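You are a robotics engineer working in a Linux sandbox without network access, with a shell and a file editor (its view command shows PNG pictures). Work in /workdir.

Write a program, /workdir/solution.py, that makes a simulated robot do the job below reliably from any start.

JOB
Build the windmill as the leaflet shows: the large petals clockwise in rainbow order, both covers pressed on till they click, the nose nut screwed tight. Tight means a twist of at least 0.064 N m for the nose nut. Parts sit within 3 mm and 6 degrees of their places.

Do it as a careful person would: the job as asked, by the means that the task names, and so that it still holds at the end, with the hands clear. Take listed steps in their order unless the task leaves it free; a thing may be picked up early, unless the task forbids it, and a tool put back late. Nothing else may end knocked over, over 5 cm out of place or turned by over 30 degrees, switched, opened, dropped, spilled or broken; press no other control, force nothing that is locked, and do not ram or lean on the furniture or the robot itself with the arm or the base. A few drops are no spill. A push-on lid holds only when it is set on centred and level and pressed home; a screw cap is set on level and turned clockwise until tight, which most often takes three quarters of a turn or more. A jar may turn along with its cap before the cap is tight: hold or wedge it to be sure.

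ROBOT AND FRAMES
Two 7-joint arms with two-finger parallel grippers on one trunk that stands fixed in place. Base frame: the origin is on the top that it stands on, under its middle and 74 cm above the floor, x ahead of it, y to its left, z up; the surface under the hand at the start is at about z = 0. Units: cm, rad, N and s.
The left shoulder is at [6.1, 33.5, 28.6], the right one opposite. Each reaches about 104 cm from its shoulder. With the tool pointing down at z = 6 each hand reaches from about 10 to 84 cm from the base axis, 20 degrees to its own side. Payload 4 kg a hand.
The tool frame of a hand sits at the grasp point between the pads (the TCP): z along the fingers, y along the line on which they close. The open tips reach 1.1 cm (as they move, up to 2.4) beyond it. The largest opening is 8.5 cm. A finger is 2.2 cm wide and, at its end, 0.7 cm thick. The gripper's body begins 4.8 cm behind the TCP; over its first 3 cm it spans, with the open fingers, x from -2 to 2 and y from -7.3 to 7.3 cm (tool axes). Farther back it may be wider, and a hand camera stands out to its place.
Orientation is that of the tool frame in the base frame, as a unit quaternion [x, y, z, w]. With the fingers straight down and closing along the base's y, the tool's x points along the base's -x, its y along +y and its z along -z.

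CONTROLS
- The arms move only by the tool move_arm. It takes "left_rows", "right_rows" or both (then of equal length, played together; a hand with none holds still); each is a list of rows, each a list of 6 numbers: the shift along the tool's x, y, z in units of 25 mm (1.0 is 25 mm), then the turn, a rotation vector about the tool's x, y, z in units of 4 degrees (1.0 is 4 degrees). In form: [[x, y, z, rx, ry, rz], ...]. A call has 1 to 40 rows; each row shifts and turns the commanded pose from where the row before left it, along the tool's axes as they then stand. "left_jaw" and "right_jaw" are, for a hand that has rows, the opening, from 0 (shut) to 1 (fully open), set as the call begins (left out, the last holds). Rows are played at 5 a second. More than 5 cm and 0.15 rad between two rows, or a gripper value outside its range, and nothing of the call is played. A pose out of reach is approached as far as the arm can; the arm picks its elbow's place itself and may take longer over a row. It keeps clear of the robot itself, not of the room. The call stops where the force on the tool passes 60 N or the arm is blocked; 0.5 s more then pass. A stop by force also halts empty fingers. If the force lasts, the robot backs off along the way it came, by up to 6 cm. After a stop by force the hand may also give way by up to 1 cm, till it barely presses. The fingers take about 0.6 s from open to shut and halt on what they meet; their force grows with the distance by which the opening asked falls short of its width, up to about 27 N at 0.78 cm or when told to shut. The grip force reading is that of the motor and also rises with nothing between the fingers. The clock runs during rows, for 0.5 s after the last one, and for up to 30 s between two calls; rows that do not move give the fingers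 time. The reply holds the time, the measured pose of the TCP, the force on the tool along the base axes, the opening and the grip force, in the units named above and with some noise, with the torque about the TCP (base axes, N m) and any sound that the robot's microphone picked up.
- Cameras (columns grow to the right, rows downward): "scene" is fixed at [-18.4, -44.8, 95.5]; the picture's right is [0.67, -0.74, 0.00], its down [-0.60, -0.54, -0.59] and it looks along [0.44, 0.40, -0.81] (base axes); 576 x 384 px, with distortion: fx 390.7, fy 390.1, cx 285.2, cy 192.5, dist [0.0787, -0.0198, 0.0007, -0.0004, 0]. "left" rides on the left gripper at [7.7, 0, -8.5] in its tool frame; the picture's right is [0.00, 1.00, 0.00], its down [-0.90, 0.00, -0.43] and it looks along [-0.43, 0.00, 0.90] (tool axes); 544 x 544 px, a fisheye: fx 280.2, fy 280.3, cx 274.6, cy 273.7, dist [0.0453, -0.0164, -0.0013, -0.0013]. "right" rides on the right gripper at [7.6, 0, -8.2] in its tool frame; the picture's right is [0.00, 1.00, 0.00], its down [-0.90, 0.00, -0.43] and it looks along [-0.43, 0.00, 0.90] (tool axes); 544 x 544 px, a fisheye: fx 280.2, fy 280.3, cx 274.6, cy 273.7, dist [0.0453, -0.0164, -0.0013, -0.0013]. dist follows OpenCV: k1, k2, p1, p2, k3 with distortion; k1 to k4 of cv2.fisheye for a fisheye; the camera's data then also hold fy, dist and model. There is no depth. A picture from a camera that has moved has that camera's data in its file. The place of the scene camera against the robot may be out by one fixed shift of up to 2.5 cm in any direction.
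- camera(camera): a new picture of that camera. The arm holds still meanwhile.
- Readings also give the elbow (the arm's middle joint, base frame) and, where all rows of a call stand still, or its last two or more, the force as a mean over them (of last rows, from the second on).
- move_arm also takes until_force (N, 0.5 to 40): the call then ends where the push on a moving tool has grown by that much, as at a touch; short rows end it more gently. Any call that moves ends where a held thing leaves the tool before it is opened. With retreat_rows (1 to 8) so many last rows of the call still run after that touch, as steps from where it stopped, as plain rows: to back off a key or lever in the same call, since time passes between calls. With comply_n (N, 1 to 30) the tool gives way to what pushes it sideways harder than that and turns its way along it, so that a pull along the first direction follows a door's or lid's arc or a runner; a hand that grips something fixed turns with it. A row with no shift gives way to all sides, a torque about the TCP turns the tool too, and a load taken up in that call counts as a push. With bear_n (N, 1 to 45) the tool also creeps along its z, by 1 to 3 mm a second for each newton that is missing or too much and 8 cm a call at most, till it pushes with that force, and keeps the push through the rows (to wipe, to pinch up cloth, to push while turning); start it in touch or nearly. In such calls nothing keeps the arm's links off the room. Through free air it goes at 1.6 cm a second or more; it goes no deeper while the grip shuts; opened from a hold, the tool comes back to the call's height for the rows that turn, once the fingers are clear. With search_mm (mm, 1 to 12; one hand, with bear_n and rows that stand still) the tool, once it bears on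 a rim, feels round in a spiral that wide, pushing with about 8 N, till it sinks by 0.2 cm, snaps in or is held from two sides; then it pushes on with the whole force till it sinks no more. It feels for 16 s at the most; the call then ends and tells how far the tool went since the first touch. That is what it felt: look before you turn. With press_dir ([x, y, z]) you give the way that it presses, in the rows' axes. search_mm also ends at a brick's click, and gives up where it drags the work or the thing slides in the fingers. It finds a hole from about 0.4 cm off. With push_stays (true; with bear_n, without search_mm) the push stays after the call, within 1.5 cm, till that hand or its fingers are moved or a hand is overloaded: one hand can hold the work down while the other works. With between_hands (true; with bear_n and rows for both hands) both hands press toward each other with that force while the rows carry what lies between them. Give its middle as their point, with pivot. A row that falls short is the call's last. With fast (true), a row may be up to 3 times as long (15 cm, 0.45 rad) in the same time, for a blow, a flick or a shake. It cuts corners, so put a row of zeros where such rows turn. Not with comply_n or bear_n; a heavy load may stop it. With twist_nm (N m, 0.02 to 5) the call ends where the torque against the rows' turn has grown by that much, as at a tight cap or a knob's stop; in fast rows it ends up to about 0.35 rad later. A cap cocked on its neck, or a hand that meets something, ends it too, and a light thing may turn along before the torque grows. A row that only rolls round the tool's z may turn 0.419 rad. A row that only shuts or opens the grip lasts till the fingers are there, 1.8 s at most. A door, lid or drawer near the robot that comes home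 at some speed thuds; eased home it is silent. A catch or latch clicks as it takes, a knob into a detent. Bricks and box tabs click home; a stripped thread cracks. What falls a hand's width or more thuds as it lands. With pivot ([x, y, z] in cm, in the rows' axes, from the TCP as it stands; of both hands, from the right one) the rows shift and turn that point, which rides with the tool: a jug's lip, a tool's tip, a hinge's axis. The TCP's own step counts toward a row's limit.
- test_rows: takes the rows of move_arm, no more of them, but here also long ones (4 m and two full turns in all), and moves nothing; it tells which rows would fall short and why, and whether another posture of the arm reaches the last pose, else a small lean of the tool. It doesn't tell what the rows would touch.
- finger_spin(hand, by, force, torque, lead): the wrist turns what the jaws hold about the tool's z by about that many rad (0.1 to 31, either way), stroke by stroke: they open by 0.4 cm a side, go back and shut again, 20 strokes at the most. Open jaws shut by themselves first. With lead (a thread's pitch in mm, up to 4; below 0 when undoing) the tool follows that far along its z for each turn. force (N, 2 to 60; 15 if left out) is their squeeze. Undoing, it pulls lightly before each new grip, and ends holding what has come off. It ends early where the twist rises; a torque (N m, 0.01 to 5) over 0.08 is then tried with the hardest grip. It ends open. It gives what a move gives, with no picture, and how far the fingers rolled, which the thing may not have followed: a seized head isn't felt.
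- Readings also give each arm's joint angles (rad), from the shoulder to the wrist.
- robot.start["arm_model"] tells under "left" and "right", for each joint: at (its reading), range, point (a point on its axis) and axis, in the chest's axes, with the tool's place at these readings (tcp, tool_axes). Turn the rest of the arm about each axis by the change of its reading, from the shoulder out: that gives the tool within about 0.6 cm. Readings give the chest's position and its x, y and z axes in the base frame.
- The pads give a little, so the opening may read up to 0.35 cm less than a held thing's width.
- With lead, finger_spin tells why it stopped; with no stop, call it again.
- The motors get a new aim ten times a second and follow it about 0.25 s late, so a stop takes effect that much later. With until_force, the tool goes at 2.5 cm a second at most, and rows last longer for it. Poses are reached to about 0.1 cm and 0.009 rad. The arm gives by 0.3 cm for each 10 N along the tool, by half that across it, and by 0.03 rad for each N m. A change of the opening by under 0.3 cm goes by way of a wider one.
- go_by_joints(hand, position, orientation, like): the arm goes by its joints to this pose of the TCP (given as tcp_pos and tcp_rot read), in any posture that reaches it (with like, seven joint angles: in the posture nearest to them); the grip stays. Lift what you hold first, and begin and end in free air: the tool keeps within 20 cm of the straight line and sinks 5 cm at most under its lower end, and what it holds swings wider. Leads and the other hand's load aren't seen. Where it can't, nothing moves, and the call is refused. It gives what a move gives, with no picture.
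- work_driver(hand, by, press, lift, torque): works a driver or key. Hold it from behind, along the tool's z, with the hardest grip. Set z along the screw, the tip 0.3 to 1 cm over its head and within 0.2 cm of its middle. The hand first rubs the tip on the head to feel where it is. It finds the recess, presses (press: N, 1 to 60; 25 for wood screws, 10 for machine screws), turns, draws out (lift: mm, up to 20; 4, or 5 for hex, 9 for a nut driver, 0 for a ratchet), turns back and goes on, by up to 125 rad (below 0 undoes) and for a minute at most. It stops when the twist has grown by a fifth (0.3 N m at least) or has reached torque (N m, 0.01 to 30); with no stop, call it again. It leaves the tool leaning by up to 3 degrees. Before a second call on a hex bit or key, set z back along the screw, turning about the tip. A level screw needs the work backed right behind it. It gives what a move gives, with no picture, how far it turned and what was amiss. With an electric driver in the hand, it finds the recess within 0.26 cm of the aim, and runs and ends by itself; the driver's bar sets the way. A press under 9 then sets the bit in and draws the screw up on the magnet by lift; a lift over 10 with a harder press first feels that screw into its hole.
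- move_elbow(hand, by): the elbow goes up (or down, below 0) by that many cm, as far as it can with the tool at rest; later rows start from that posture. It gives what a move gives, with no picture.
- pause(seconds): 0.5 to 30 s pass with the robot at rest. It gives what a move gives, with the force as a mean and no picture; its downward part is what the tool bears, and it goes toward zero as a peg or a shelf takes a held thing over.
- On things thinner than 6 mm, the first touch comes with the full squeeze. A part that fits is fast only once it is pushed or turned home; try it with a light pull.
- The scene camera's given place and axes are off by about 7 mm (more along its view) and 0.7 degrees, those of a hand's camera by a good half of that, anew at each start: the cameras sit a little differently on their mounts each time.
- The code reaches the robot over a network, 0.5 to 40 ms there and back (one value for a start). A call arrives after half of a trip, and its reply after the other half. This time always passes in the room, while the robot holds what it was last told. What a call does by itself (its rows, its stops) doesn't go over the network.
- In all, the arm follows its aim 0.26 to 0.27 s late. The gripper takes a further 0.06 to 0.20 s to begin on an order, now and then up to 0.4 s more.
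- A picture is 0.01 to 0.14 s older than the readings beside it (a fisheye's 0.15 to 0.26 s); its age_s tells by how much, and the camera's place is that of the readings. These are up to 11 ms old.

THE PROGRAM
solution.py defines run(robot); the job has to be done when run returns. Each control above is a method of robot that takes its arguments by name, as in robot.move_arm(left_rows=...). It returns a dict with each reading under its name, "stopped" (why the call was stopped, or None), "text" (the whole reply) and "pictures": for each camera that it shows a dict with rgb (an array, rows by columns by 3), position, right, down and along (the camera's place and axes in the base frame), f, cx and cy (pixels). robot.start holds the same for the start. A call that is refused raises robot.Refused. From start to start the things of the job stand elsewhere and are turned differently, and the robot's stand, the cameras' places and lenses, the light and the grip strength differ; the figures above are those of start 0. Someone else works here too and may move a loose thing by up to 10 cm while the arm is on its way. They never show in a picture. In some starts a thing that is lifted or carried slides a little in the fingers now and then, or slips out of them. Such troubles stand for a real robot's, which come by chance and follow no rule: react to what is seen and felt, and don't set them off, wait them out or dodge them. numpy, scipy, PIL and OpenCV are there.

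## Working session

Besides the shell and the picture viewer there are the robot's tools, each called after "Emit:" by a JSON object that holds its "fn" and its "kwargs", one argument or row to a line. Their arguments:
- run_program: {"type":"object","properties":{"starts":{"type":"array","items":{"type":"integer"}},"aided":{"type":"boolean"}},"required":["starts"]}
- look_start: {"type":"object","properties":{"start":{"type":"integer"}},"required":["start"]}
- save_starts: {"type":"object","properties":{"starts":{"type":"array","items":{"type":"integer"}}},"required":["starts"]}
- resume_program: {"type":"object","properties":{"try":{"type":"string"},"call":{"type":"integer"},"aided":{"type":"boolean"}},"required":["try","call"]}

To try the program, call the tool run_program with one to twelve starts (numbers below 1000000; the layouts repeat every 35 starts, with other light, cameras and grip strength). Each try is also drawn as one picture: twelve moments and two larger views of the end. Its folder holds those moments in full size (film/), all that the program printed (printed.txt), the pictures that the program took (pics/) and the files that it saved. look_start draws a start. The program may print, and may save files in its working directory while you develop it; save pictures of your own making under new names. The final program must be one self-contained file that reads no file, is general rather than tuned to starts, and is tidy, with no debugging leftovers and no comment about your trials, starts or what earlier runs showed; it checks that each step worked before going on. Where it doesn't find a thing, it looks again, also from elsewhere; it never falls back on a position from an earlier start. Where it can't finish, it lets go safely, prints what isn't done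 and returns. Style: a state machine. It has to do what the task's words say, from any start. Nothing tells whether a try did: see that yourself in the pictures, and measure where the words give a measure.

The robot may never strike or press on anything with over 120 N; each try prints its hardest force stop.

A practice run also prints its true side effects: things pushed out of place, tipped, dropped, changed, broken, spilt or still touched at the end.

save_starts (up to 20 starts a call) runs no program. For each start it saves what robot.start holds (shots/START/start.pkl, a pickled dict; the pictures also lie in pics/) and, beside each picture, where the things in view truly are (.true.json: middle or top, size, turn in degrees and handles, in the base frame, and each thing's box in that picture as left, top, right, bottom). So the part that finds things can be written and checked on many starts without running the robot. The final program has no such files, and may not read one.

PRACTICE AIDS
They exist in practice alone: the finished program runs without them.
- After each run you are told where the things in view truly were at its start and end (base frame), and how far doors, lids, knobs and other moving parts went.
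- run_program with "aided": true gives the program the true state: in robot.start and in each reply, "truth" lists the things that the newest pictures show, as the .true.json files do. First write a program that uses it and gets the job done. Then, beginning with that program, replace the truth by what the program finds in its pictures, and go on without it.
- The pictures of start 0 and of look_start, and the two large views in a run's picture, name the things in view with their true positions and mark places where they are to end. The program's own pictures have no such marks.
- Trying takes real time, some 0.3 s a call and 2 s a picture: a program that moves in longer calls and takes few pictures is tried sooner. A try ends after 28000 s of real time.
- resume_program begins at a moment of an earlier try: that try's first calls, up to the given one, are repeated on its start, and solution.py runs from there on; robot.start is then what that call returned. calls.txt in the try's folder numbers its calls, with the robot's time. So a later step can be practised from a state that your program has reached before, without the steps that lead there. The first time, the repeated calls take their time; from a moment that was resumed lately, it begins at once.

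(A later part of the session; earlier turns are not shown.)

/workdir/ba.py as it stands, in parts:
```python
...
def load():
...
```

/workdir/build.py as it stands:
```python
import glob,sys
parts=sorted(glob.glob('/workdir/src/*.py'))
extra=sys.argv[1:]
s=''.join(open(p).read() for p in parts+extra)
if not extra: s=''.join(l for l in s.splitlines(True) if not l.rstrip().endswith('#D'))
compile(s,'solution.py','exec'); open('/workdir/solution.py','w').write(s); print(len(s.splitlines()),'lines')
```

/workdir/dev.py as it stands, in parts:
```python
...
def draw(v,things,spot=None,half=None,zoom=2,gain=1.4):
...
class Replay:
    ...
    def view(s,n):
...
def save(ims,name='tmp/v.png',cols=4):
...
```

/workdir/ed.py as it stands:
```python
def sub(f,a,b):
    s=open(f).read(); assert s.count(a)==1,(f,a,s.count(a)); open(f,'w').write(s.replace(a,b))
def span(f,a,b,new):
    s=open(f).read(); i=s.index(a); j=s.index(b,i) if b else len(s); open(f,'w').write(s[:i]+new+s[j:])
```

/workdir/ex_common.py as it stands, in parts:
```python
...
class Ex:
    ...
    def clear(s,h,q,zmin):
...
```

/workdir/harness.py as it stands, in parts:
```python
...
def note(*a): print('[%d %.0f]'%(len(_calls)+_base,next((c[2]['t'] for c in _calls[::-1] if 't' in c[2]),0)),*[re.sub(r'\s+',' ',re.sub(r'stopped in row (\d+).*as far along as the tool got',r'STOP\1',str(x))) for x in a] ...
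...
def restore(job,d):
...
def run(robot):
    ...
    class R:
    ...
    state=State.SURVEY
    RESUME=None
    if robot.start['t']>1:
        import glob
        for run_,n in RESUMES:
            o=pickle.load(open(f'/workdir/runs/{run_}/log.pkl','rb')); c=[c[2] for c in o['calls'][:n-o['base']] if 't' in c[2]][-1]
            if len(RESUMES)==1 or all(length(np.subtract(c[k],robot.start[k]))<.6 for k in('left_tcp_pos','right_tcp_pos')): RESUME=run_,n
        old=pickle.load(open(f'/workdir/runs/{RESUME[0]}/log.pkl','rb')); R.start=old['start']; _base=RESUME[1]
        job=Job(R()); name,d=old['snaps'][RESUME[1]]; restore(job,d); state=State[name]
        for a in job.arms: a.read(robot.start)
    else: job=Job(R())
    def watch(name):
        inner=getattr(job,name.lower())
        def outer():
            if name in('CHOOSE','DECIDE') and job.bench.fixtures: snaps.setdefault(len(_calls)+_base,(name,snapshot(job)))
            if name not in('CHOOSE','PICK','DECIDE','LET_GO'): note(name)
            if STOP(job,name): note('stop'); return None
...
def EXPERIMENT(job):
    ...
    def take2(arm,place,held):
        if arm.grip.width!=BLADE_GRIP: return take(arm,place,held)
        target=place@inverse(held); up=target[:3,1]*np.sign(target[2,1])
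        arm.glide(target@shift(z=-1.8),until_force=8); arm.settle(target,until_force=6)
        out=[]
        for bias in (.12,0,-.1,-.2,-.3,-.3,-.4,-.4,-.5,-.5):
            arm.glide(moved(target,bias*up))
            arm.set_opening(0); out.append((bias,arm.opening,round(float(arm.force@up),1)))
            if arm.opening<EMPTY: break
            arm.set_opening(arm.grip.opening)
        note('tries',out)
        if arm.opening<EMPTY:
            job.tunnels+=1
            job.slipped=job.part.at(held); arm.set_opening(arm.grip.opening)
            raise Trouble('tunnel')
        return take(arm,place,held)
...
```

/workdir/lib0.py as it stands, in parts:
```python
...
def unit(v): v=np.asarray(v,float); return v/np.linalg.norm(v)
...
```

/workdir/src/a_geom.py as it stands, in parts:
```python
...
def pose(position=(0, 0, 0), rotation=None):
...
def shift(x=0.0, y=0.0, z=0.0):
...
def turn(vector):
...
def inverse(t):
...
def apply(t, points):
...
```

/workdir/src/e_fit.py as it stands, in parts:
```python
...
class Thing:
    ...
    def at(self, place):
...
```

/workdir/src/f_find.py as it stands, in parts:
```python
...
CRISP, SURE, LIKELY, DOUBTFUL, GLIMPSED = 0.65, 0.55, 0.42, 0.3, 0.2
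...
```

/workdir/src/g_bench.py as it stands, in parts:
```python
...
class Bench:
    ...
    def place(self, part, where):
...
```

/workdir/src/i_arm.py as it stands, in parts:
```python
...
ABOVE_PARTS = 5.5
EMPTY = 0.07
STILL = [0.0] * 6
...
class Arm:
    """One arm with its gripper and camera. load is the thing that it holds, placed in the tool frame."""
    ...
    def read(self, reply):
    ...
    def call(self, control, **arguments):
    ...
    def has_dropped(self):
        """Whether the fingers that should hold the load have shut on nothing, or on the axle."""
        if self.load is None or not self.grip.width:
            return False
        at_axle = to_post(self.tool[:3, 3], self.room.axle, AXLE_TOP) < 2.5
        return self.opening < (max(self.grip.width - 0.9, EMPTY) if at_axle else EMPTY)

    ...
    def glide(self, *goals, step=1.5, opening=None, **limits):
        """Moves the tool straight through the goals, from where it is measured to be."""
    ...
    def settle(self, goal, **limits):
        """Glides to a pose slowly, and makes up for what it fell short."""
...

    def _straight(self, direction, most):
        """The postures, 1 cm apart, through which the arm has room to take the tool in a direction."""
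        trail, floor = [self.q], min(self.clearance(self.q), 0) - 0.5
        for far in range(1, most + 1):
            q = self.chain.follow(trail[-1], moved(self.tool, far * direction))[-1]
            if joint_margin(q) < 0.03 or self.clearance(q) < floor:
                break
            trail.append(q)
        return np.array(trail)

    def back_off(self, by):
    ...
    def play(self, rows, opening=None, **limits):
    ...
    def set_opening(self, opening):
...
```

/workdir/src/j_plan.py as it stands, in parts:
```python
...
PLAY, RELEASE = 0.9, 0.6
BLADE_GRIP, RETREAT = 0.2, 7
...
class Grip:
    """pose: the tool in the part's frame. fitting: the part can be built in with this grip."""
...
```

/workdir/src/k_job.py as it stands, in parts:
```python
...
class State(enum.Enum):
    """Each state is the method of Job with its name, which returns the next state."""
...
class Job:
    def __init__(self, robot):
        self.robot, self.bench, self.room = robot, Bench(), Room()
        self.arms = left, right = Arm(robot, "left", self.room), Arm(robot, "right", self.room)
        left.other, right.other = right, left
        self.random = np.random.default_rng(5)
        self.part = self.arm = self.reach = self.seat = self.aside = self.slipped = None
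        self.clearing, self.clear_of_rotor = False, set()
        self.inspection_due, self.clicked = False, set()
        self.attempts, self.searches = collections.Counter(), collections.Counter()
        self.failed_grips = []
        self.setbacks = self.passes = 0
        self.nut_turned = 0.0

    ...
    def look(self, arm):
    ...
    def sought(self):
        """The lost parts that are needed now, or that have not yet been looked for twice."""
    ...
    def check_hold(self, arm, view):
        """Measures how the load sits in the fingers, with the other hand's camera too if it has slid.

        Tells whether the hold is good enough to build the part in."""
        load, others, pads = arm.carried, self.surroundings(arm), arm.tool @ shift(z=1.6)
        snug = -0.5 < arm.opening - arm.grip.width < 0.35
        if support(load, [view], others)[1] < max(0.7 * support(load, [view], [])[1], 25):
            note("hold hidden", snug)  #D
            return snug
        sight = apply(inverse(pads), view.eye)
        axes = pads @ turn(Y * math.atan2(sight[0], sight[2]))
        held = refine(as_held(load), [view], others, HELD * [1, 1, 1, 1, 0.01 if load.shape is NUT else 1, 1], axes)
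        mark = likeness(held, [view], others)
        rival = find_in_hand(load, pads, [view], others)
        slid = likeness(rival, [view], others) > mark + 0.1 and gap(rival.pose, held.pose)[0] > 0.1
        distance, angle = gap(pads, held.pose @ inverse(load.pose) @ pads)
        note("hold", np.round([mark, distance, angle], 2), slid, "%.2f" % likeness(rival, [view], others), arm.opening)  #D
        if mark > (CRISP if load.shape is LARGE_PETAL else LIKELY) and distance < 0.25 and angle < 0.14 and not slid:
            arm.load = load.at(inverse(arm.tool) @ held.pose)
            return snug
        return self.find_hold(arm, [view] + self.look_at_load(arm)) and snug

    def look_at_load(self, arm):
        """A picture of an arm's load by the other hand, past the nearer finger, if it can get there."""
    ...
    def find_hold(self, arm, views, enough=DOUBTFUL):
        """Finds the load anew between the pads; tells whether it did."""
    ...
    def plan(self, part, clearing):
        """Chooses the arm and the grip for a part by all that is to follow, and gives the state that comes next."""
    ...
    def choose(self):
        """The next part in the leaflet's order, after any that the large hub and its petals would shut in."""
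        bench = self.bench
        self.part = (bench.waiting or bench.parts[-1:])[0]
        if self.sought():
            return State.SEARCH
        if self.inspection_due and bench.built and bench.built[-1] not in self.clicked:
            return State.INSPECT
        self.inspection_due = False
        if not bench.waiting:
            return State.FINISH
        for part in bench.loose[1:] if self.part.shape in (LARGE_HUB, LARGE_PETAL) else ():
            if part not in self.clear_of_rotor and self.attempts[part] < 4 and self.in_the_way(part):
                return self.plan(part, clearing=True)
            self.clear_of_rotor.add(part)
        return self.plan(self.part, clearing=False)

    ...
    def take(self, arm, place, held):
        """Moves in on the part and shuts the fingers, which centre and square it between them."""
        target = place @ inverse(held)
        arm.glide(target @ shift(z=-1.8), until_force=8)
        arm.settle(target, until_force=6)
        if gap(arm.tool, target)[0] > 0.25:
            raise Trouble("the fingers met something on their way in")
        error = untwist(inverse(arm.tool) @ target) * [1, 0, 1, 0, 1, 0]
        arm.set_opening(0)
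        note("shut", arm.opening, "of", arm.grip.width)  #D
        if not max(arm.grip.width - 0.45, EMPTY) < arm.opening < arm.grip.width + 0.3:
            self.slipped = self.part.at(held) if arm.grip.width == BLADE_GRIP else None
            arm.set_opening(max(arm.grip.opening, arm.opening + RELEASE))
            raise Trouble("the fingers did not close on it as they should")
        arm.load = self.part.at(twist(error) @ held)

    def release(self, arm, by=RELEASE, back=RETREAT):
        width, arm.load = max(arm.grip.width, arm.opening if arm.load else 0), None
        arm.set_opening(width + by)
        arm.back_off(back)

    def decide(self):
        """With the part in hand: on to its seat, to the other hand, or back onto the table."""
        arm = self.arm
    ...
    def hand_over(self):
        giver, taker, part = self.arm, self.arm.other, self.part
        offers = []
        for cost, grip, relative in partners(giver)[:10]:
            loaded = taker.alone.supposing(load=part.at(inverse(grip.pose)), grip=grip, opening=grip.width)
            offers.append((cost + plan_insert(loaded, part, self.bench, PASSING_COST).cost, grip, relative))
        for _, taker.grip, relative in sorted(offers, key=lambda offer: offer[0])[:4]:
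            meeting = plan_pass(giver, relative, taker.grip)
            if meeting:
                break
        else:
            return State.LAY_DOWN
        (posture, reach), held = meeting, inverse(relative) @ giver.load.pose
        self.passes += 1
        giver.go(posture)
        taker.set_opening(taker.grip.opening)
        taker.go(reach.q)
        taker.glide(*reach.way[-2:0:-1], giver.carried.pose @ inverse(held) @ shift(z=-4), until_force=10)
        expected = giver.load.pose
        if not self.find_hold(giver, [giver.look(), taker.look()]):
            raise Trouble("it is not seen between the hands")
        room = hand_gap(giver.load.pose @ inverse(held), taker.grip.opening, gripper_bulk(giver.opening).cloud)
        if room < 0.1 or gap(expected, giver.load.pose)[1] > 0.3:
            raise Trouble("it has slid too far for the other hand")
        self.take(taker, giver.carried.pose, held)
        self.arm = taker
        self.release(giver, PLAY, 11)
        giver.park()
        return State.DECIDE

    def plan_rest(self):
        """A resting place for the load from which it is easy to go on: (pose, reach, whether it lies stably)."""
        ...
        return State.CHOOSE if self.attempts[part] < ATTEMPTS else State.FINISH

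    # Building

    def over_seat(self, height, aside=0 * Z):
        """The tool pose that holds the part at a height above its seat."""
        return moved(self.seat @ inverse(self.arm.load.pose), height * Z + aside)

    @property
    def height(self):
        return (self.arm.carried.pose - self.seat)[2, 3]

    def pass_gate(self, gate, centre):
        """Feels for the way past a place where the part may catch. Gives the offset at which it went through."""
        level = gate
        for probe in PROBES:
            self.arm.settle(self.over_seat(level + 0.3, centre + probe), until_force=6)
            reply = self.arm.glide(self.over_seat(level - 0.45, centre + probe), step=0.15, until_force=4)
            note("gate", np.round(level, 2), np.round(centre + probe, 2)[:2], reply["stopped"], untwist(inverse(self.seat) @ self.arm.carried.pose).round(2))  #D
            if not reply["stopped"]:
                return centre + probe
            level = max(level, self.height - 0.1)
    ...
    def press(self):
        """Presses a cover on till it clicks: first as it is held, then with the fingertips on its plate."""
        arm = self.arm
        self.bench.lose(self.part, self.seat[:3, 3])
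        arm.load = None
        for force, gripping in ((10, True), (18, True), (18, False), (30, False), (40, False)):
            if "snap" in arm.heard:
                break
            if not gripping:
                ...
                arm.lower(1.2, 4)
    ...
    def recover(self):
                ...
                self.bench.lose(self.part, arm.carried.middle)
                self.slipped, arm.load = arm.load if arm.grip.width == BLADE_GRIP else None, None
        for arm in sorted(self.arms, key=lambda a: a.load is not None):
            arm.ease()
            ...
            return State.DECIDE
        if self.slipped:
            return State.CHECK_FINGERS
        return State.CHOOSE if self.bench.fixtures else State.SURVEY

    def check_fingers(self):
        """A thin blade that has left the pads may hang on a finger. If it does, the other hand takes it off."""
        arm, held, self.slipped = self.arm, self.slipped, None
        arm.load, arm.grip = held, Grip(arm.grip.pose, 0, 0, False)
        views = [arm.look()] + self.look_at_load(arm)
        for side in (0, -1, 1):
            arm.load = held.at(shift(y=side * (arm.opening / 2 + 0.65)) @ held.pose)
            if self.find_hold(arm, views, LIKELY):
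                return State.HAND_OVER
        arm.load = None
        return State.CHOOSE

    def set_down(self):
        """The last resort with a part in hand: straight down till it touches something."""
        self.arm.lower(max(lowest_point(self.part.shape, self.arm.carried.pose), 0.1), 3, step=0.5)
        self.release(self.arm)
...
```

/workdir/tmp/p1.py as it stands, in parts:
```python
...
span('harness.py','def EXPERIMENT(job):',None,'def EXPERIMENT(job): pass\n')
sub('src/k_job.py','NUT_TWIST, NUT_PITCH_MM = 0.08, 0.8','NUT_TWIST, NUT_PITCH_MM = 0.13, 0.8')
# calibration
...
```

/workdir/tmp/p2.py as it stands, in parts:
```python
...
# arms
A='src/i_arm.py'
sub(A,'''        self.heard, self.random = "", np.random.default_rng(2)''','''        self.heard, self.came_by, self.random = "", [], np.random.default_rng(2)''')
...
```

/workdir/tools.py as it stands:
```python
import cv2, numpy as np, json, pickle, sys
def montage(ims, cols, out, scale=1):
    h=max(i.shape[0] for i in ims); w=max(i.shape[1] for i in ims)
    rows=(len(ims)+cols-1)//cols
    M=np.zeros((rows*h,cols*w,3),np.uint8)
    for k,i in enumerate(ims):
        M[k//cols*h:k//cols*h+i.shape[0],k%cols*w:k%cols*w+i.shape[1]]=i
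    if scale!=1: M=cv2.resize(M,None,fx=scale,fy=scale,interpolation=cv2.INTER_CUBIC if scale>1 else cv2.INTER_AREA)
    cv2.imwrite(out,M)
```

View /workdir/tmp/v.png

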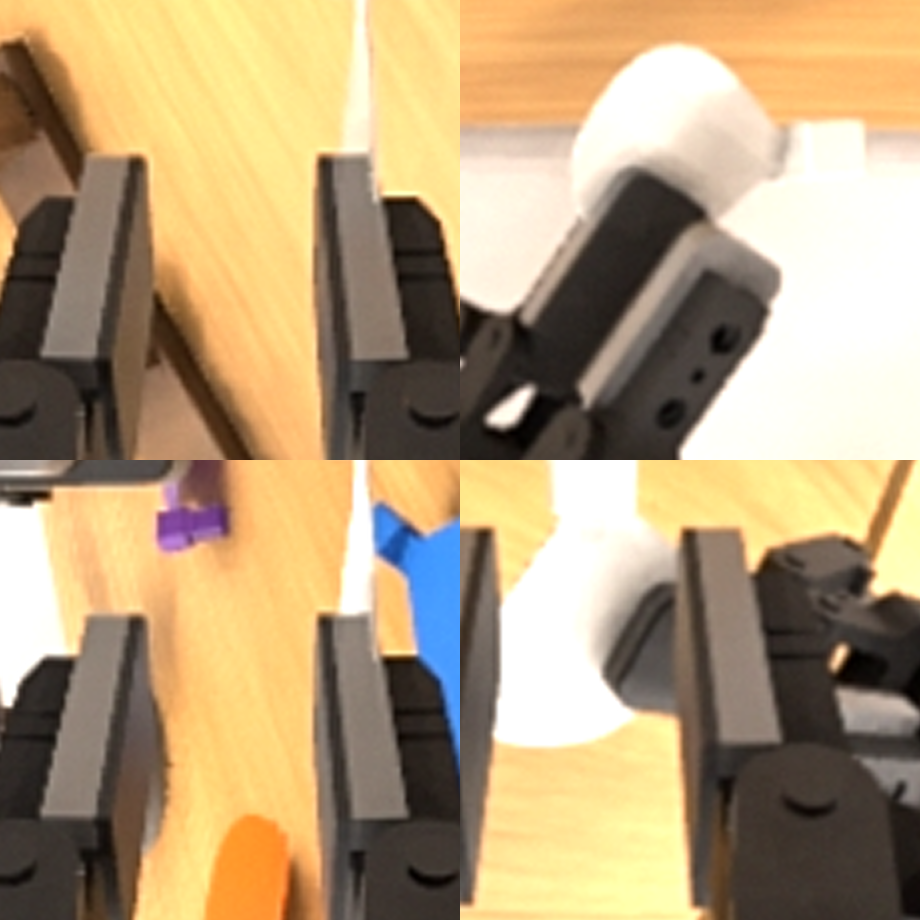

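```bash
cd /workdir && cat > tmp/e1.py <<'E'
from ed import *
f='src/k_job.py'
sub(f,'self.seat = self.aside = self.slipped = None','self.seat = self.aside = self.pinch = None')
sub(f,'''            self.slipped = self.part.at(held) if arm.grip.width == BLADE_GRIP else None
''','')
sub(f,'''        arm.set_opening(0)
        note("shut"''','''        if arm.grip.width == BLADE_GRIP:
            self.pinch = arm, self.part, held
        arm.set_opening(0)
        note("shut"''')
sub(f,'''        arm.set_opening(width + by)
        arm.back_off(back)
''','''        arm.set_opening(width + by)
        arm.back_off(back)
        if arm.grip.width != SNAGGED:
            self.pinch = None
''')
sub(f,'''        self.arm = taker
        self.release(giver, PLAY, 11)
''','''        self.arm = taker
        if giver.grip.width == SNAGGED:
            apart, giver.load = apply(inverse(giver.pads), taker.pads[:3, 3]) * [-1, 0, -1], None
            giver.glide(giver.tool @ shift(*4 * unit(apart)), step=0.3)
        self.release(giver, PLAY, 11)
''')
sub(f,'''                self.slipped, arm.load = arm.load if arm.grip.width == BLADE_GRIP else None, None
''','''                arm.load = None
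''')
sub(f,'''        if self.slipped:
            return State.CHECK_FINGERS
''','')
sub(f,'''        if self.sought():
            return State.SEARCH
''','''        if self.pinch:
            return State.CHECK_FINGERS
        if self.sought():
            return State.SEARCH
''')
span(f,'    def check_fingers(','    def set_down(','''    def check_fingers(self):
        """A thin blade that has left the pads may be snagged on a finger. If so, the other hand pulls it off."""
        self.arm, self.part, held = self.pinch
        arm = self.arm
        self.bench.place(self.part, None)
        arm.load, arm.grip = self.part.at(held), Grip(inverse(held), SNAGGED, 0, False)
        views = [arm.look()] + self.look_at_load(arm)
        for side in (0, -1, 1):
            arm.load = self.part.at(shift(y=side * (arm.opening / 2 + 0.6)) @ held)
            if self.find_hold(arm, views, LIKELY):
                return State.HAND_OVER
        arm.load = self.pinch = None
        return State.CHOOSE

''')
s=open(f).read(); print(s.count('arm.tool @ shift(z=1.6)')); s=s.replace('arm.tool @ shift(z=1.6)','arm.pads'); open(f,'w').write(s)
f='src/i_arm.py'
sub(f,'''        if self.load is None or not self.grip.width:''','''        if self.load is None or self.grip.width == SNAGGED:''')
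sub(f,'EMPTY = 0.07','EMPTY, SNAGGED = 0.07, 0.0')
sub(f,'''    @property
    def gripper(self):''','''    @property
    def pads(self):
        return self.tool @ shift(z=1.6)

    @property
    def gripper(self):''')
E
PYTHONPATH=. python3 tmp/e1.py; grep -n "pads" src/k_job.py | cut -c1-150
python3 - <<'E'
s=open('/workdir/tmp/harness_base.py').read()
s=s.replace("name,d=old['snaps'][RESUME[1]]; restore(job,d); state=State[name]","name,d=old['snaps'].get(RESUME[1]) or ('CHOOSE',old['snaps'][min(old['snaps'],key=lambda k:abs(abs(k)-RESUME[1]))][1]); restore(job,d); state=State[name]")
open('/workdir/tmp/harness_base.py','w').write(s)
E
cp tmp/harness_base.py harness.py && cat >> harness.py <<'E'
RESUMES=[('033_start35',530)]
def STOP(job,name): return len(_calls)>260
def EXPERIMENT(job):
    turn_=[0]; take=job.take; R=job.arms[1]
    job.pinch=R,job.part,R.load.pose; R.load=None; job.bench.last_seen[job.part]=np.array([59,-15,1.])
    def choose():
        if STOP(job,'CHOOSE'): return None
        if job.pinch: return State.CHECK_FINGERS
        job.part=job.bench.parts[11+turn_[0]%2]
        job.attempts.clear()
        if job.part.pose is None: return State.SEARCH
        turn_[0]+=1
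        return job.plan(job.part,True)
    job.choose=choose
    def take2(arm,place,held):
        if arm.grip.width!=BLADE_GRIP: return take(arm,place,held)
        target=place@inverse(held)
        arm.glide(target@shift(z=-1.8),until_force=8); arm.settle(target,until_force=6)
        out=[]
        for ask in (.15,.1,.06,.03,.01,.001,0):
            r=arm.set_opening(ask); r2=arm.call('pause',seconds=.5); out.append((ask,r[arm.side+'_gripper_width'],r[arm.side+'_grasp_force'],arm.opening,r2[arm.side+'_grasp_force']))
            arm.set_opening(arm.grip.opening)
        note('tries',out)
        return take(arm,place,held)
    job.take=take2
E
python3 build.py harness.py
```

```text
4
153:        load, others, pads = arm.carried, self.surroundings(arm), arm.pads
158:        sight = apply(inverse(pads), view.eye)
159:        axes = pads @ turn(Y * math.atan2(sight[0], sight[2]))
162:        rival = find_in_hand(load, pads, [view], others)
164:        distance, angle = gap(pads, held.pose @ inverse(load.pose) @ pads)
181:        """Finds the load anew between the pads; tells whether it did."""
183:        seen = find_in_hand(arm.carried, arm.pads, views, others)
184:        note("find_hold", len(views), "%.2f" % likeness(seen, views, others), untwist(inverse(arm.pads) @ seen.pose @ inverse(arm.carried.pose) @ 
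368:            apart, giver.load = apply(inverse(giver.pads), taker.pads[:3, 3]) * [-1, 0, -1], None
619:        """A thin blade that has left the pads may be snagged on a finger. If so, the other hand pulls it off."""
2789 lines
```

Emit:
{"fn": "resume_program", "kwargs": {
  "try": "033_start35",
  "call": 530
}}

```text
start 35: the program ran to its end; ended at 1243 s after 275 calls; force stops 1, the hardest at 60 N; side effects: mill petal small is still touched; picture: runs/034_start35/film.png
truly, at the start (base frame, cm): axle collar middle [25.2, 1.9, 0.7], turned 125.0 degrees; large hub middle [19.7, 33.6, 2.0], turned 82.0 degrees; large petal middle [41.2, 7.5, 1.2], turned -169.0 degrees; large petal middle [8.4, -14.9, 1.2], turned 14.0 degrees; large petal middle [41.9, -26.6, 2.9], turned -90.0 degrees; large petal middle [36.2, 29.1, 1.2], turned -125.0 degrees; large petal middle [30.4, -18.0, 2.3], turned -74.0 degrees; large petal middle [17.4, 5.1, 1.2], turned 80.0 degrees; small hub middle [16.1, -41.2, 2.0], turned -1.0 degrees; small petal middle [41.6, -13.5, 1.4], turned 106.0 degrees; small petal middle [59.1, -31.5, 1.4], turned 138.0 degrees; small petal middle [53.9, -16.2, 1.4], turned -124.0 degrees; large hub cover middle [32.6, 48.1, 0.8], turned 79.0 degrees; small hub cover middle [29.9, -36.7, 0.8], turned -118.0 degrees; nose nut middle [14.3, 20.1, 0.9], turned 147.0 degrees; leaflet middle [63.5, 28.2, 13.3], turned -94.0 degrees
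truly, at the end (base frame, cm): axle collar middle [25.2, 1.9, 0.7], turned 125.0 degrees; large hub middle [19.7, 33.6, 2.0], turned 82.0 degrees; large petal middle [41.2, 7.5, 1.2], turned -169.0 degrees; large petal middle [8.4, -14.9, 1.2], turned 14.0 degrees; large petal middle [41.9, -26.6, 2.9], turned -90.0 degrees; large petal middle [36.2, 29.1, 1.2], turned -125.0 degrees; large petal middle [30.4, -18.0, 2.3], turned -74.0 degrees; large petal middle [17.4, 5.1, 1.2], turned 80.0 degrees; small hub middle [16.1, -41.2, 2.0], turned -1.0 degrees; small petal middle [41.9, -13.5, 1.4], turned 112.0 degrees; small petal middle [59.1, -33.0, 8.5], turned 150.0 degrees; small petal middle [53.0, -41.9, 1.6], turned 0.0 degrees; large hub cover middle [32.6, 48.1, 0.8], turned 79.0 degrees; nose nut middle [14.3, 20.1, 0.9], turned 147.0 degrees; windmill stick middle [47.1, -3.0, 8.0], turned -90.0 degrees
small petal 2: it has slipped out of the fingers
small petal 2: it has slipped out of the fingers
small petal 2: it is not in sight
small petal 2: it is not in sight
```

```bash
cd /workdir; grep -v "rest?\|CHOOSE\|confirm\|LAY_DOWN" runs/034_start35/notes.txt | cut -c1-260 | head -60
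```

```text
[530 0] CHECK_FINGERS
[538 738] find_hold 2 0.17 [ 0.09 0.01 -0.07 -0.05 -0.05 -0.04]
[538 738] find_hold 2 0.15 [-0.08 0. 0.04 0.01 0.03 0.01]
[538 738] find_hold 2 0.58 [ 0.01 -0.05 0.17 -0.01 0.01 0.01]
[538 738] HAND_OVER
[546 756] find_hold 2 0.58 [ 0.04 -0.04 -0.03 0.03 -0.01 0.03]
[552 764] shut 1.3 of 1.17
[555 770] ! move_arm ['stopped in row 7 (left hand): the held thing left the tool; the commanded pose is now the measured one']
[555 770] TROUBLE it has slipped out of the fingers
[555 770] RECOVER
[555 770] CHECK_FINGERS
[563 786] find_hold 2 0.19 [ 0.17 -0.06 1.36 0.03 -0.27 0.01]
[563 786] find_hold 2 0.11 [ 0.66 0.06 1.24 0. -0.34 0.07]
[563 786] find_hold 2 0.56 [ 0.91 0.02 0.7 -0.03 -0.33 0.03]
[563 786] HAND_OVER
[572 804] find_hold 2 0.60 [ 0.21 0.01 0.01 -0.01 -0.01 0. ]
[578 811] shut 1.26 of 1.17
[581 817] ! move_arm ['stopped in row 6 (right hand): the force on the tool passed its limit at 60 N (the readings are from after the stop); the commanded pose is now the measured one']
[581 817] TROUBLE it has slipped out of the fingers
[581 817] RECOVER
[581 817] CHECK_FINGERS
[589 832] find_hold 2 0.19 [-0.03 0.02 0.12 0.04 0.03 0.03]
[589 832] find_hold 2 0.19 [ 1.28 -0.03 -0.98 0.01 0.91 0.02]
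[589 832] find_hold 2 0.30 [ 1.2 0.08 1.06 0.06 -0.65 0.06]
[589 832] SEARCH
[598 853] in seat? [0. 0.02 0. ]
[598 853] SEARCH
[615 886] ! pause ['heard: thud, thud, thud, thud']
[636 925] in seat? [0. 0.03 0. ]
[636 925] TROUBLE it is not in sight
[636 925] RECOVER
[636 925] SEARCH
[649 952] in seat? [0. 0. 0.]
[649 952] SEARCH
[684 1016] in seat? [0.02 0.06 0.01]
[684 1016] TROUBLE it is not in sight
[684 1016] RECOVER
[684 1016] SEARCH
[695 1037] in seat? [0. 0.03 0.01]
[695 1037] SEARCH
[735 1119] in seat? [0.01 0.03 0. ]
[735 1119] found small petal 2 [73.739 0.849 1.86 ] 1.62
[735 1119] PLAN small petal 2 clearing right cost 15.4 w 1.2 dir [-0. -0.41 -0.91] [74. 1. 2.]
[748 1149] shut 1.19 of 1.2
[752 1153] hold [0.69 0.11 0.04] False 0.69 1.19
[756 1179] rest True [ 0.02 -0.03 0.01 0. 0. 0. ]
[762 1185] PLAN small petal 3 clearing right cost 2.3 w 0.2 dir [ 0.52 0.75 -0.41] [ 59. -33. 1.]
[797 1233] tries [(0.15, 0.16, 37.0, 0.16, 37.1), (0.1, 0.17, 36.5, 0.17, 37.6), (0.06, 0.15, 37.0, 0.15, 36.6), (0.03, 0.14, 37.0, 0.14, 37.0), (0.01, 0.17, 37.2, 0.17, 37.5), (0.001, 0.16, 36.8, 0.16, 36.8), (0, 0.16, 36.9, 0.16, 37.1)]
[803 1240] shut 0.15 of 0.2
[805 1243] stop
[805 1243] real 591 cpu 38 MB 319
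```

```bash
cd /workdir && cat > tmp/e1.py <<'E'
from ed import *
f='src/k_job.py'
span(f,'''            apart, giver.load = apply(inverse(giver.pads)''','''        self.release(giver, PLAY, 11)''','''            giver.wriggle_free()
''')
f='src/i_arm.py'
sub(f,'''    def _straight(self''','''    def wriggle_free(self):
        """Works a snagged blade, which the other hand holds, out of the finger: twisting to and fro while pulling."""
        pads, theirs, self.load = self.pads, inverse(self.pads) @ self.other.pads, None
        apart, swing = -unit(theirs[:3, 3] * [1, 0, 1]), -np.sign(theirs[0, 2]) * 0.35 * Y
        for k in range(1, 25):
            self.glide(pads @ shift(*0.12 * k * apart) @ turn(k % 2 * swing) @ inverse(self.pads) @ self.tool)
            note("wriggle", k, (self.force @ pads[:3, :3]).round(0), self.other.opening)  #D

    def _straight(self''')
E
PYTHONPATH=. python3 tmp/e1.py; sed -i 's/return len(_calls)>260/return len(_calls)>150 or name=="LAY_DOWN"/' harness.py; python3 build.py harness.py
```

```text
2796 lines
```

Emit:
{"fn": "resume_program", "kwargs": {
  "try": "033_start35",
  "call": 530
}}

```text
start 35: the program ran to its end; ended at 857 s after 79 calls; force stops 0; side effects: mill petal small is still touched; picture: runs/035_start35/film.png
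truly, at the start (base frame, cm): axle collar middle [25.2, 1.9, 0.7], turned 125.0 degrees; large hub middle [19.7, 33.6, 2.0], turned 82.0 degrees; large petal middle [41.2, 7.5, 1.2], turned -169.0 degrees; large petal middle [8.4, -14.9, 1.2], turned 14.0 degrees; large petal middle [41.9, -26.6, 2.9], turned -90.0 degrees; large petal middle [36.2, 29.1, 1.2], turned -125.0 degrees; large petal middle [30.4, -18.0, 2.3], turned -74.0 degrees; large petal middle [17.4, 5.1, 1.2], turned 80.0 degrees; small hub middle [16.1, -41.2, 2.0], turned -1.0 degrees; small petal middle [41.6, -13.5, 1.4], turned 106.0 degrees; small petal middle [59.1, -31.5, 1.4], turned 138.0 degrees; small petal middle [53.9, -16.2, 1.4], turned -124.0 degrees; large hub cover middle [32.6, 48.1, 0.8], turned 79.0 degrees; small hub cover middle [29.9, -36.7, 0.8], turned -118.0 degrees; nose nut middle [14.3, 20.1, 0.9], turned 147.0 degrees; leaflet middle [63.5, 28.2, 13.3], turned -94.0 degrees
truly, at the end (base frame, cm): axle collar middle [25.2, 1.9, 0.7], turned 125.0 degrees; large hub middle [19.7, 33.6, 2.0], turned 82.0 degrees; large petal middle [41.2, 7.5, 1.2], turned -169.0 degrees; large petal middle [8.4, -14.9, 1.2], turned 14.0 degrees; large petal middle [41.9, -26.6, 2.9], turned -90.0 degrees; large petal middle [36.2, 29.1, 1.2], turned -125.0 degrees; large petal middle [30.4, -18.0, 2.3], turned -74.0 degrees; large petal middle [17.4, 5.1, 1.2], turned 80.0 degrees; small hub middle [16.1, -41.2, 2.0], turned -1.0 degrees; small petal middle [41.6, -13.5, 1.4], turned 106.0 degrees; small petal middle [59.0, -32.9, 1.4], turned 151.0 degrees; small petal middle [55.0, -41.7, 8.5], turned -93.0 degrees; large hub cover middle [32.6, 48.1, 0.8], turned 79.0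 degrees; small hub cover middle [29.9, -36.7, 0.8], turned -118.0 degrees; nose nut middle [14.3, 20.1, 0.9], turned 147.0 degrees; windmill stick middle [47.1, -3.0, 8.0], turned -90.0 degrees
small petal 2: it has slipped out of the fingers
```

```bash
cd /workdir; grep -v "rest?\|CHOOSE\|confirm\|LAY_DOWN" runs/035_start35/notes.txt | cut -c1-160 | head -70
```

```text
[530 0] CHECK_FINGERS
[538 738] find_hold 2 0.21 [ 0.12 0.01 -0.1 -0.04 -0.07 -0.03]
[538 738] find_hold 2 0.14 [-0.06 0.01 0.02 -0. 0.03 0. ]
[538 738] find_hold 2 0.58 [ 0.01 -0.07 0.17 -0.01 0.01 0.02]
[538 738] HAND_OVER
[546 756] find_hold 2 0.59 [ 0.05 -0.01 -0.07 0.03 -0.01 0.02]
[549 761] shut 1.3 of 1.17
[550 762] wriggle 1 [ 3. -0. -1.] 1.21
[551 764] wriggle 2 [ 3. 0. -0.] 1.28
[552 765] wriggle 3 [3. 1. 0.] 1.24
[553 766] wriggle 4 [4. 1. 0.] 1.29
[554 768] wriggle 5 [5. 1. 3.] 1.26
[555 769] wriggle 6 [4. 1. 3.] 1.26
[556 770] wriggle 7 [5. 1. 3.] 1.26
[557 772] wriggle 8 [5. 1. 4.] 1.26
[558 773] wriggle 9 [ 5. -0. 4.] 1.26
[559 775] wriggle 10 [4. 1. 6.] 1.26
[560 776] wriggle 11 [5. 1. 6.] 1.26
[561 777] wriggle 12 [5. 1. 7.] 1.22
[562 779] wriggle 13 [ 6. -1. 6.] 1.23
[563 780] wriggle 14 [ 6. -1. 8.] 1.18
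[564 782] wriggle 15 [ 6. -1. 8.] 1.23
[565 783] wriggle 16 [ 6. -1. 9.] 1.21
[566 784] wriggle 17 [ 6. -1. 9.] 1.24
[567 786] wriggle 18 [6. 1. 8.] 1.22
[568 787] wriggle 19 [ 6. -2. 10.] 1.27
[569 788] wriggle 20 [ 7. 0. 10.] 1.19
[570 790] wriggle 21 [ 7. -1. 9.] 1.25
[571 791] wriggle 22 [ 7. -1. 10.] 1.21
[572 792] wriggle 23 [ 7. 0. 10.] 1.21
[573 794] wriggle 24 [ 7. -1. 11.] 1.21
[575 797] ! move_arm ['heard: thud', 'stopped in row 7 (left hand): the held thing left the tool; the commanded pose is now the measured one']
[575 797] TROUBLE it has slipped out of the fingers
[575 797] RECOVER
[575 797] CHECK_FINGERS
[583 814] find_hold 2 0.18 [ 0.97 -0.04 1.08 0.03 0.22 0.02]
[583 814] find_hold 2 0.12 [ 1.23 -0.01 0.75 0.02 0.69 0.01]
[583 814] find_hold 2 0.21 [ 1.19 0. 0.95 -0.02 0.86 0. ]
[583 814] SEARCH
[592 835] in seat? [0.04 0.33 0.12]
[592 835] found small petal 2 [ 55.005 -41.62 1.477] 1.42
[592 835] PLAN small petal 2 clearing right cost 3.2 w 1.2 dir [0. 0.99 0.1 ] [ 55. -42. 1.]
[605 853] shut 1.18 of 1.2
[609 856] hold [0.58 0.02 0.03] False 0.62 1.18
[609 856] stop
[609 856] real 154 cpu 5 MB 239
```

```bash
cd /workdir && cat >> harness.py <<'E'
def wriggle_free(self):
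    side=np.sign((self.load.pose@np.r_[self.load.shape.blades[0].mean(0),1])[1])
    pads, theirs, self.load = self.pads, inverse(self.pads) @ self.other.pads, None
    apart=-unit(theirs[:3, 3] * [1, 0, 1]); axis=np.cross(apart,Y)*side
    note('side',side,apart,theirs)
    for k,(a,d) in enumerate([(.1,0),(.2,0),(.3,0),(.4,0),(.5,0),(.6,0),(.6,.3),(.6,.6),(.6,1),(.6,1.5),(.6,2),(.6,3)]):
        self.glide(pads @ shift(*d * apart) @ turn(a*axis) @ shift(z=-1.6),step=.7)
        note("peel", a,d, (self.force @ pads[:3, :3]).round(0), self.opening, self.other.opening)
        if k in(5,11): self.look(); self.other.look()
Arm.wriggle_free=wriggle_free
E
python3 build.py harness.py
```

```text
2806 lines
```

Emit:
{"fn": "resume_program", "kwargs": {
  "try": "033_start35",
  "call": 530
}}

```text
start 35: the program ran to its end; ended at 1005 s after 154 calls; force stops 0; side effects: mill petal small on the floor; picture: runs/036_start35/film.png
truly, at the start (base frame, cm): axle collar middle [25.2, 1.9, 0.7], turned 125.0 degrees; large hub middle [19.7, 33.6, 2.0], turned 82.0 degrees; large petal middle [41.2, 7.5, 1.2], turned -169.0 degrees; large petal middle [8.4, -14.9, 1.2], turned 14.0 degrees; large petal middle [41.9, -26.6, 2.9], turned -90.0 degrees; large petal middle [36.2, 29.1, 1.2], turned -125.0 degrees; large petal middle [30.4, -18.0, 2.3], turned -74.0 degrees; large petal middle [17.4, 5.1, 1.2], turned 80.0 degrees; small hub middle [16.1, -41.2, 2.0], turned -1.0 degrees; small petal middle [41.6, -13.5, 1.4], turned 106.0 degrees; small petal middle [59.1, -31.5, 1.4], turned 138.0 degrees; small petal middle [53.9, -16.2, 1.4], turned -124.0 degrees; large hub cover middle [32.6, 48.1, 0.8], turned 79.0 degrees; small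 hub cover middle [29.9, -36.7, 0.8], turned -118.0 degrees; nose nut middle [14.3, 20.1, 0.9], turned 147.0 degrees; leaflet middle [63.5, 28.2, 13.3], turned -94.0 degrees
truly, at the end (base frame, cm): axle collar middle [25.2, 1.9, 0.7], turned 125.0 degrees; large hub middle [19.7, 33.6, 2.0], turned 82.0 degrees; large petal middle [41.2, 7.5, 1.2], turned -169.0 degrees; large petal middle [8.4, -14.9, 1.2], turned 14.0 degrees; large petal middle [41.9, -26.6, 2.9], turned -90.0 degrees; large petal middle [36.2, 29.1, 1.2], turned -125.0 degrees; large petal middle [30.4, -18.0, 2.3], turned -74.0 degrees; large petal middle [17.4, 5.1, 1.2], turned 80.0 degrees; small hub middle [16.1, -41.2, 2.0], turned -1.0 degrees; small petal middle [41.6, -13.5, 1.4], turned 106.0 degrees; small petal middle [59.0, -32.9, 1.4], turned 151.0 degrees; large hub cover middle [32.6, 48.1, 0.8], turned 79.0 degrees; small hub cover middle [29.9, -36.7, 0.8], turned -118.0 degrees; nose nut middle [14.3, 20.1, 0.9], turned 147.0 degrees; windmill stick middle [47.1, -3.0, 8.0], turned -90.0 degrees; leaflet middle [63.5, 28.2, 13.3], turned -94.0 degrees
small petal 2: the right arm did not arrive
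small petal 2: it has slipped out of the fingers
small petal 2: it is not in sight
small petal 2: it is not in sight
```

```bash
cd /workdir; grep -v "rest?\|CHOOSE\|confirm\|LAY_DOWN" runs/036_start35/notes.txt | cut -c1-200 | head -50 | tail -n +6
```

```text
[547 758] find_hold 2 0.60 [ 0.04 -0.02 -0.04 0.03 -0.01 0.03]
[552 764] shut 1.3 of 1.17
[552 764] side 1.0 [-0.634 -0. -0.773] [[ 0.865 0.454 0.214 2.702] [ 0.009 -0.44 0.898 1.241] [ 0.502 -0.775 -0.384 3.295] [ 0. 0. 0. 1. ]]
[553 765] peel 0.1 0 [ 2. 1. -2.] 2.05 1.3
[554 766] peel 0.2 0 [ 1. 4. -4.] 2.05 1.32
[555 767] peel 0.3 0 [ 1. 6. -6.] 2.09 1.34
[556 768] peel 0.4 0 [-0. 10. -6.] 2.14 1.37
[557 770] peel 0.5 0 [ 2. 13. -8.] 2.14 1.47
[558 771] peel 0.6 0 [ 3. 16. -10.] 2.17 1.56
[563 774] peel 0.6 0.3 [ 4. 21. -9.] 2.17 1.56
[564 774] peel 0.6 0.6 [ 6. 19. -8.] 2.2 1.56
[565 775] peel 0.6 1 [ 6. 19. -6.] 2.2 1.51
[566 776] peel 0.6 1.5 [ 7. 16. -4.] 2.2 1.51
[567 777] peel 0.6 2 [ 8. 16. 1.] 2.2 1.51
[568 778] peel 0.6 3 [ 8. 12. 7.] 2.2 1.51
[573 782] ! move_arm ['stopped in row 3 (right hand): the arm was blocked; the commanded pose is now the measured one']
[577 786] TROUBLE the right arm did not arrive
[577 786] RECOVER
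[579 789] ! move_arm ['stopped in row 4 (left hand): the held thing left the tool; the commanded pose is now the measured one']
[579 789] TROUBLE it has slipped out of the fingers
[579 789] RECOVER
[579 789] CHECK_FINGERS
[587 806] find_hold 2 0.09 [-0.12 0. 0.08 0. 0.02 -0.01]
[587 806] find_hold 2 0.11 [ 1.09 0.03 0.94 -0.03 0.81 -0. ]
[587 806] find_hold 2 0.12 [-0.08 -0. 0.22 0.01 0.02 0.01]
[587 806] SEARCH
[597 829] in seat? [0.04 0.26 0.15]
[597 829] SEARCH
[598 834] ! go_by_joints ['heard: thud, thud']
[599 842] ! go_by_joints ['heard: thud']
[635 911] in seat? [0. 0.04 0.01]
[635 911] TROUBLE it is not in sight
[635 911] RECOVER
[635 911] SEARCH
[649 939] in seat? [0. 0. 0.]
[649 939] SEARCH
[684 1005] in seat? [0.03 0.07 0.01]
[684 1005] TROUBLE it is not in sight
[684 1005] RECOVER
[684 1005] stop
[684 1005] real 404 cpu 13 MB 281
```

```bash
cd /workdir && cat > tmp/t47.py <<'E'
exec(open('dev.py').read())
rp=Replay('036_start35')
ns=[n for n in rp.shots if 544<n<588]; print(ns)
ims=[]
for n in ns:
    job=rp.at(n); v=rp.view(n); R=job.arms[1]
    ims.append(draw(v,[],(R.tool@shift(z=3))[:3,3],190,2,1.4))
save(ims,cols=4)
for n in list(range(572,581)):
    c=rp.call(n); r=c[2]
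    print(n,c[0],[k+('=%.2f'%v if 'jaw' in k else '') for k,v in c[1].items()][:2],*[(r.get(s+'_gripper_width'),r.get(s+'_tcp_pos'),r.get(s+'_contact_force')) for s in('left','right')])
print(rp.call(552)[2]['left_tcp_pos'],rp.call(552)[2]['right_tcp_pos'])
E
python3 tmp/t47.py
```

```text
[545, 547, 560, 562, 570, 572, 581, 585]
572 camera ['camera'] (None, None, None) (None, None, None)
573 move_arm ['right_rows', 'right_jaw=0.11'] (1.45, [57.42, -19.26, 15.72], [-3.0, 1.4, 0.0]) (1.01, [54.97, -25.41, 14.07], [2.1, -1.4, -2.7])
574 move_arm ['right_rows'] (1.31, [57.08, -20.12, 15.57], [0.8, -13.1, -2.7]) (1.01, [54.94, -26.55, 13.85], [-0.9, 12.6, 2.1])
575 go_by_joints ['hand', 'position'] (1.97, [57.93, -21.65, 17.85], [15.1, -36.0, 11.5]) (1.01, [58.83, -29.85, 18.32], [-16.1, 38.3, -10.5])
576 go_by_joints ['hand', 'position'] (1.97, [57.92, -21.65, 17.83], [15.7, -36.8, 10.6]) (1.01, [58.85, -29.87, 18.34], [-14.5, 37.8, -11.2])
577 go_by_joints ['hand', 'position'] (1.97, [57.92, -21.64, 17.84], [15.7, -38.5, 11.0]) (1.01, [58.87, -29.88, 18.36], [-15.6, 38.0, -10.5])
578 move_arm ['right_rows', 'right_jaw=0.24'] (2.0, [58.0, -21.54, 17.69], [17.8, -37.7, 9.3]) (1.96, [59.0, -29.87, 18.7], [-16.7, 37.0, -9.5])
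579 move_arm ['right_rows'] (0.02, [57.85, -18.83, 15.13], [0.2, -0.6, 1.5]) (1.96, [60.48, -36.38, 19.96], [-0.4, -0.2, 0.4])
580 pause ['seconds'] (0.02, [57.89, -18.67, 14.91], [-0.2, 0.7, -0.2]) (1.96, [60.5, -36.42, 19.96], [0.4, -0.3, -0.2])
[57.98, -18.35, 14.33] [55.92, -23.88, 15.4]
```

View /workdir/tmp/v.png

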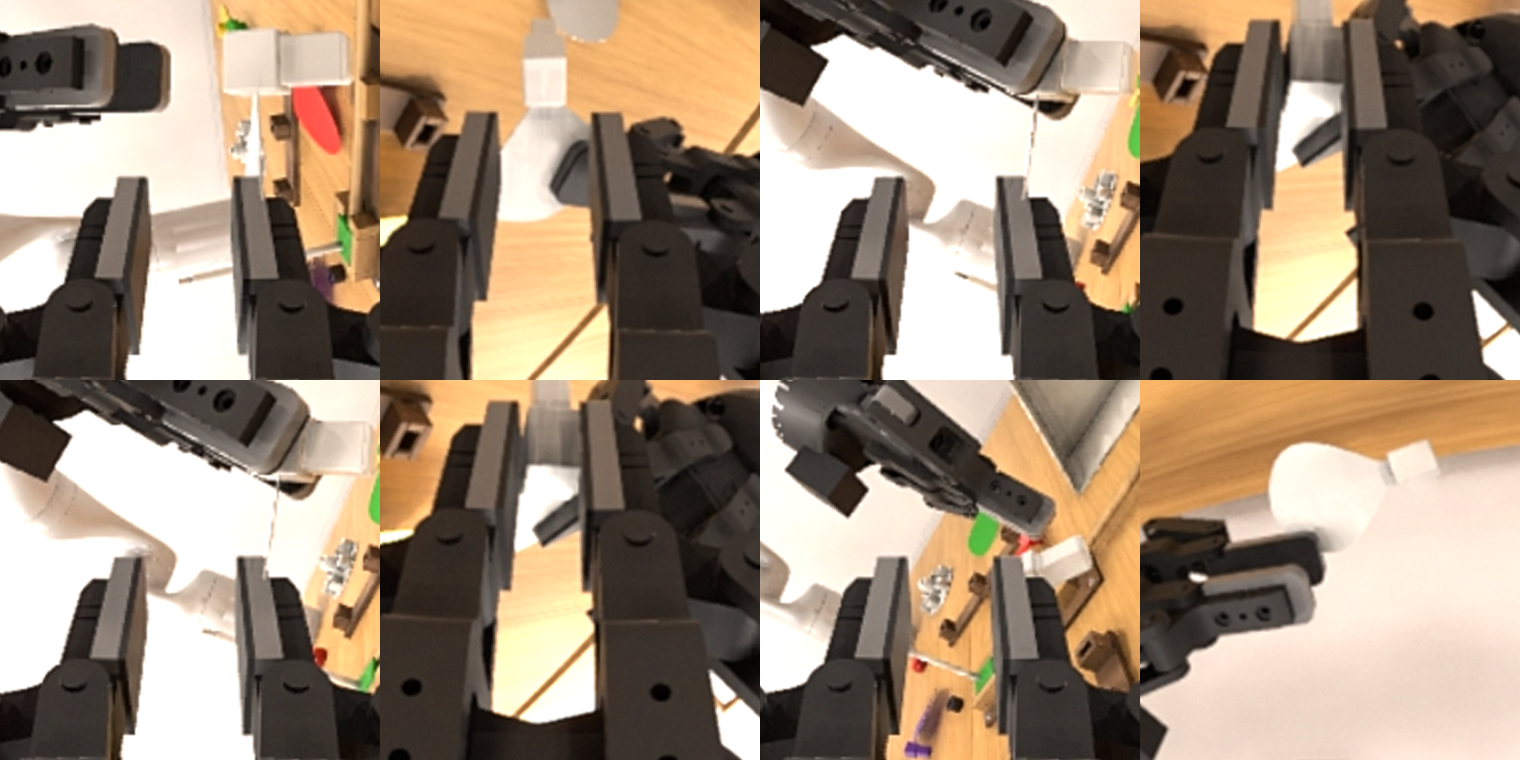

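```bash
cd /workdir && python3 - <<'E'
s=open('harness.py').read(); s=s[:s.index('def wriggle_free')]
s+='''def wriggle_free(self):
    pads, theirs, self.load = self.pads, inverse(self.pads) @ self.other.pads, None
    apart=-unit(theirs[:3, 3] * [1, 0, 1]); o=self.other.pads
    for k in range(12):
        r=self.play([np.r_[apart*.25/2.5,0,0,0].tolist()]*4)
        note("pull", k+1, (self.force @ pads[:3, :3]).round(0), self.other.opening, (inverse(pads)@self.pads)[:3,3].round(1), (inverse(self.pads)@self.other.pads-theirs)[:3,3].round(1))
        if r['stopped']: break
Arm.wriggle_free=wriggle_free
'''
s=s.replace('return len(_calls)>150 or name=="LAY_DOWN"','return len(_calls)>150 or name in("LAY_DOWN","SEARCH")')
open('harness.py','w').write(s)
E
cat > tmp/e1.py <<'E'
from ed import *
f='src/k_job.py'
sub(f,'''            if self.find_hold(arm, views, LIKELY):
                return State.HAND_OVER
''','''            if self.find_hold(arm, views, LIKELY):
                self.pinch = arm, self.part, inverse(finger) @ arm.load.pose
                return State.HAND_OVER
''')
sub(f,'''        for side in (0, -1, 1):
            arm.load = self.part.at(shift(y=side * (arm.opening / 2 + 0.6)) @ held)
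''','''        for finger in (shift(y=side * (arm.opening / 2 + 0.55)) for side in (0, -1, 1)):
            arm.load = self.part.at(finger @ held)
''')
E
PYTHONPATH=. python3 tmp/e1.py; python3 build.py harness.py
```

```text
2805 lines
```

Emit:
{"fn": "resume_program", "kwargs": {
  "try": "033_start35",
  "call": 530
}}

```text
start 35: the program ran to its end; ended at 846 s after 73 calls; force stops 0; side effects: mill petal small is still touched; picture: runs/037_start35/film.png
truly, at the start (base frame, cm): axle collar middle [25.2, 1.9, 0.7], turned 125.0 degrees; large hub middle [19.7, 33.6, 2.0], turned 82.0 degrees; large petal middle [41.2, 7.5, 1.2], turned -169.0 degrees; large petal middle [8.4, -14.9, 1.2], turned 14.0 degrees; large petal middle [41.9, -26.6, 2.9], turned -90.0 degrees; large petal middle [36.2, 29.1, 1.2], turned -125.0 degrees; large petal middle [30.4, -18.0, 2.3], turned -74.0 degrees; large petal middle [17.4, 5.1, 1.2], turned 80.0 degrees; small hub middle [16.1, -41.2, 2.0], turned -1.0 degrees; small petal middle [41.6, -13.5, 1.4], turned 106.0 degrees; small petal middle [59.1, -31.5, 1.4], turned 138.0 degrees; small petal middle [53.9, -16.2, 1.4], turned -124.0 degrees; large hub cover middle [32.6, 48.1, 0.8], turned 79.0 degrees; small hub cover middle [29.9, -36.7, 0.8], turned -118.0 degrees; nose nut middle [14.3, 20.1, 0.9], turned 147.0 degrees; leaflet middle [63.5, 28.2, 13.3], turned -94.0 degrees
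truly, at the end (base frame, cm): axle collar middle [25.2, 1.9, 0.7], turned 125.0 degrees; large hub middle [19.7, 33.6, 2.0], turned 82.0 degrees; large petal middle [41.2, 7.5, 1.2], turned -169.0 degrees; large petal middle [8.4, -14.9, 1.2], turned 14.0 degrees; large petal middle [41.9, -26.6, 2.9], turned -90.0 degrees; large petal middle [36.2, 29.1, 1.2], turned -125.0 degrees; large petal middle [30.4, -18.0, 2.3], turned -74.0 degrees; large petal middle [17.4, 5.1, 1.2], turned 80.0 degrees; small hub middle [16.1, -41.2, 2.0], turned -1.0 degrees; small petal middle [41.6, -13.5, 1.4], turned 106.0 degrees; small petal middle [59.0, -32.9, 1.4], turned 151.0 degrees; small petal middle [39.3, 7.0, 15.3], turned -118.0 degrees; large hub cover middle [32.6, 48.1, 0.8], turned 79.0 degrees; small hub cover middle [29.9, -36.7, 0.8], turned -118.0 degrees; nose nut middle [14.3, 20.1, 0.9], turned 147.0 degrees; windmill stick middle [47.1, -3.0, 8.0], turned -90.0 degrees
small petal 2: it has slipped out of the fingers
small petal 2: it has slipped out of the fingers
```

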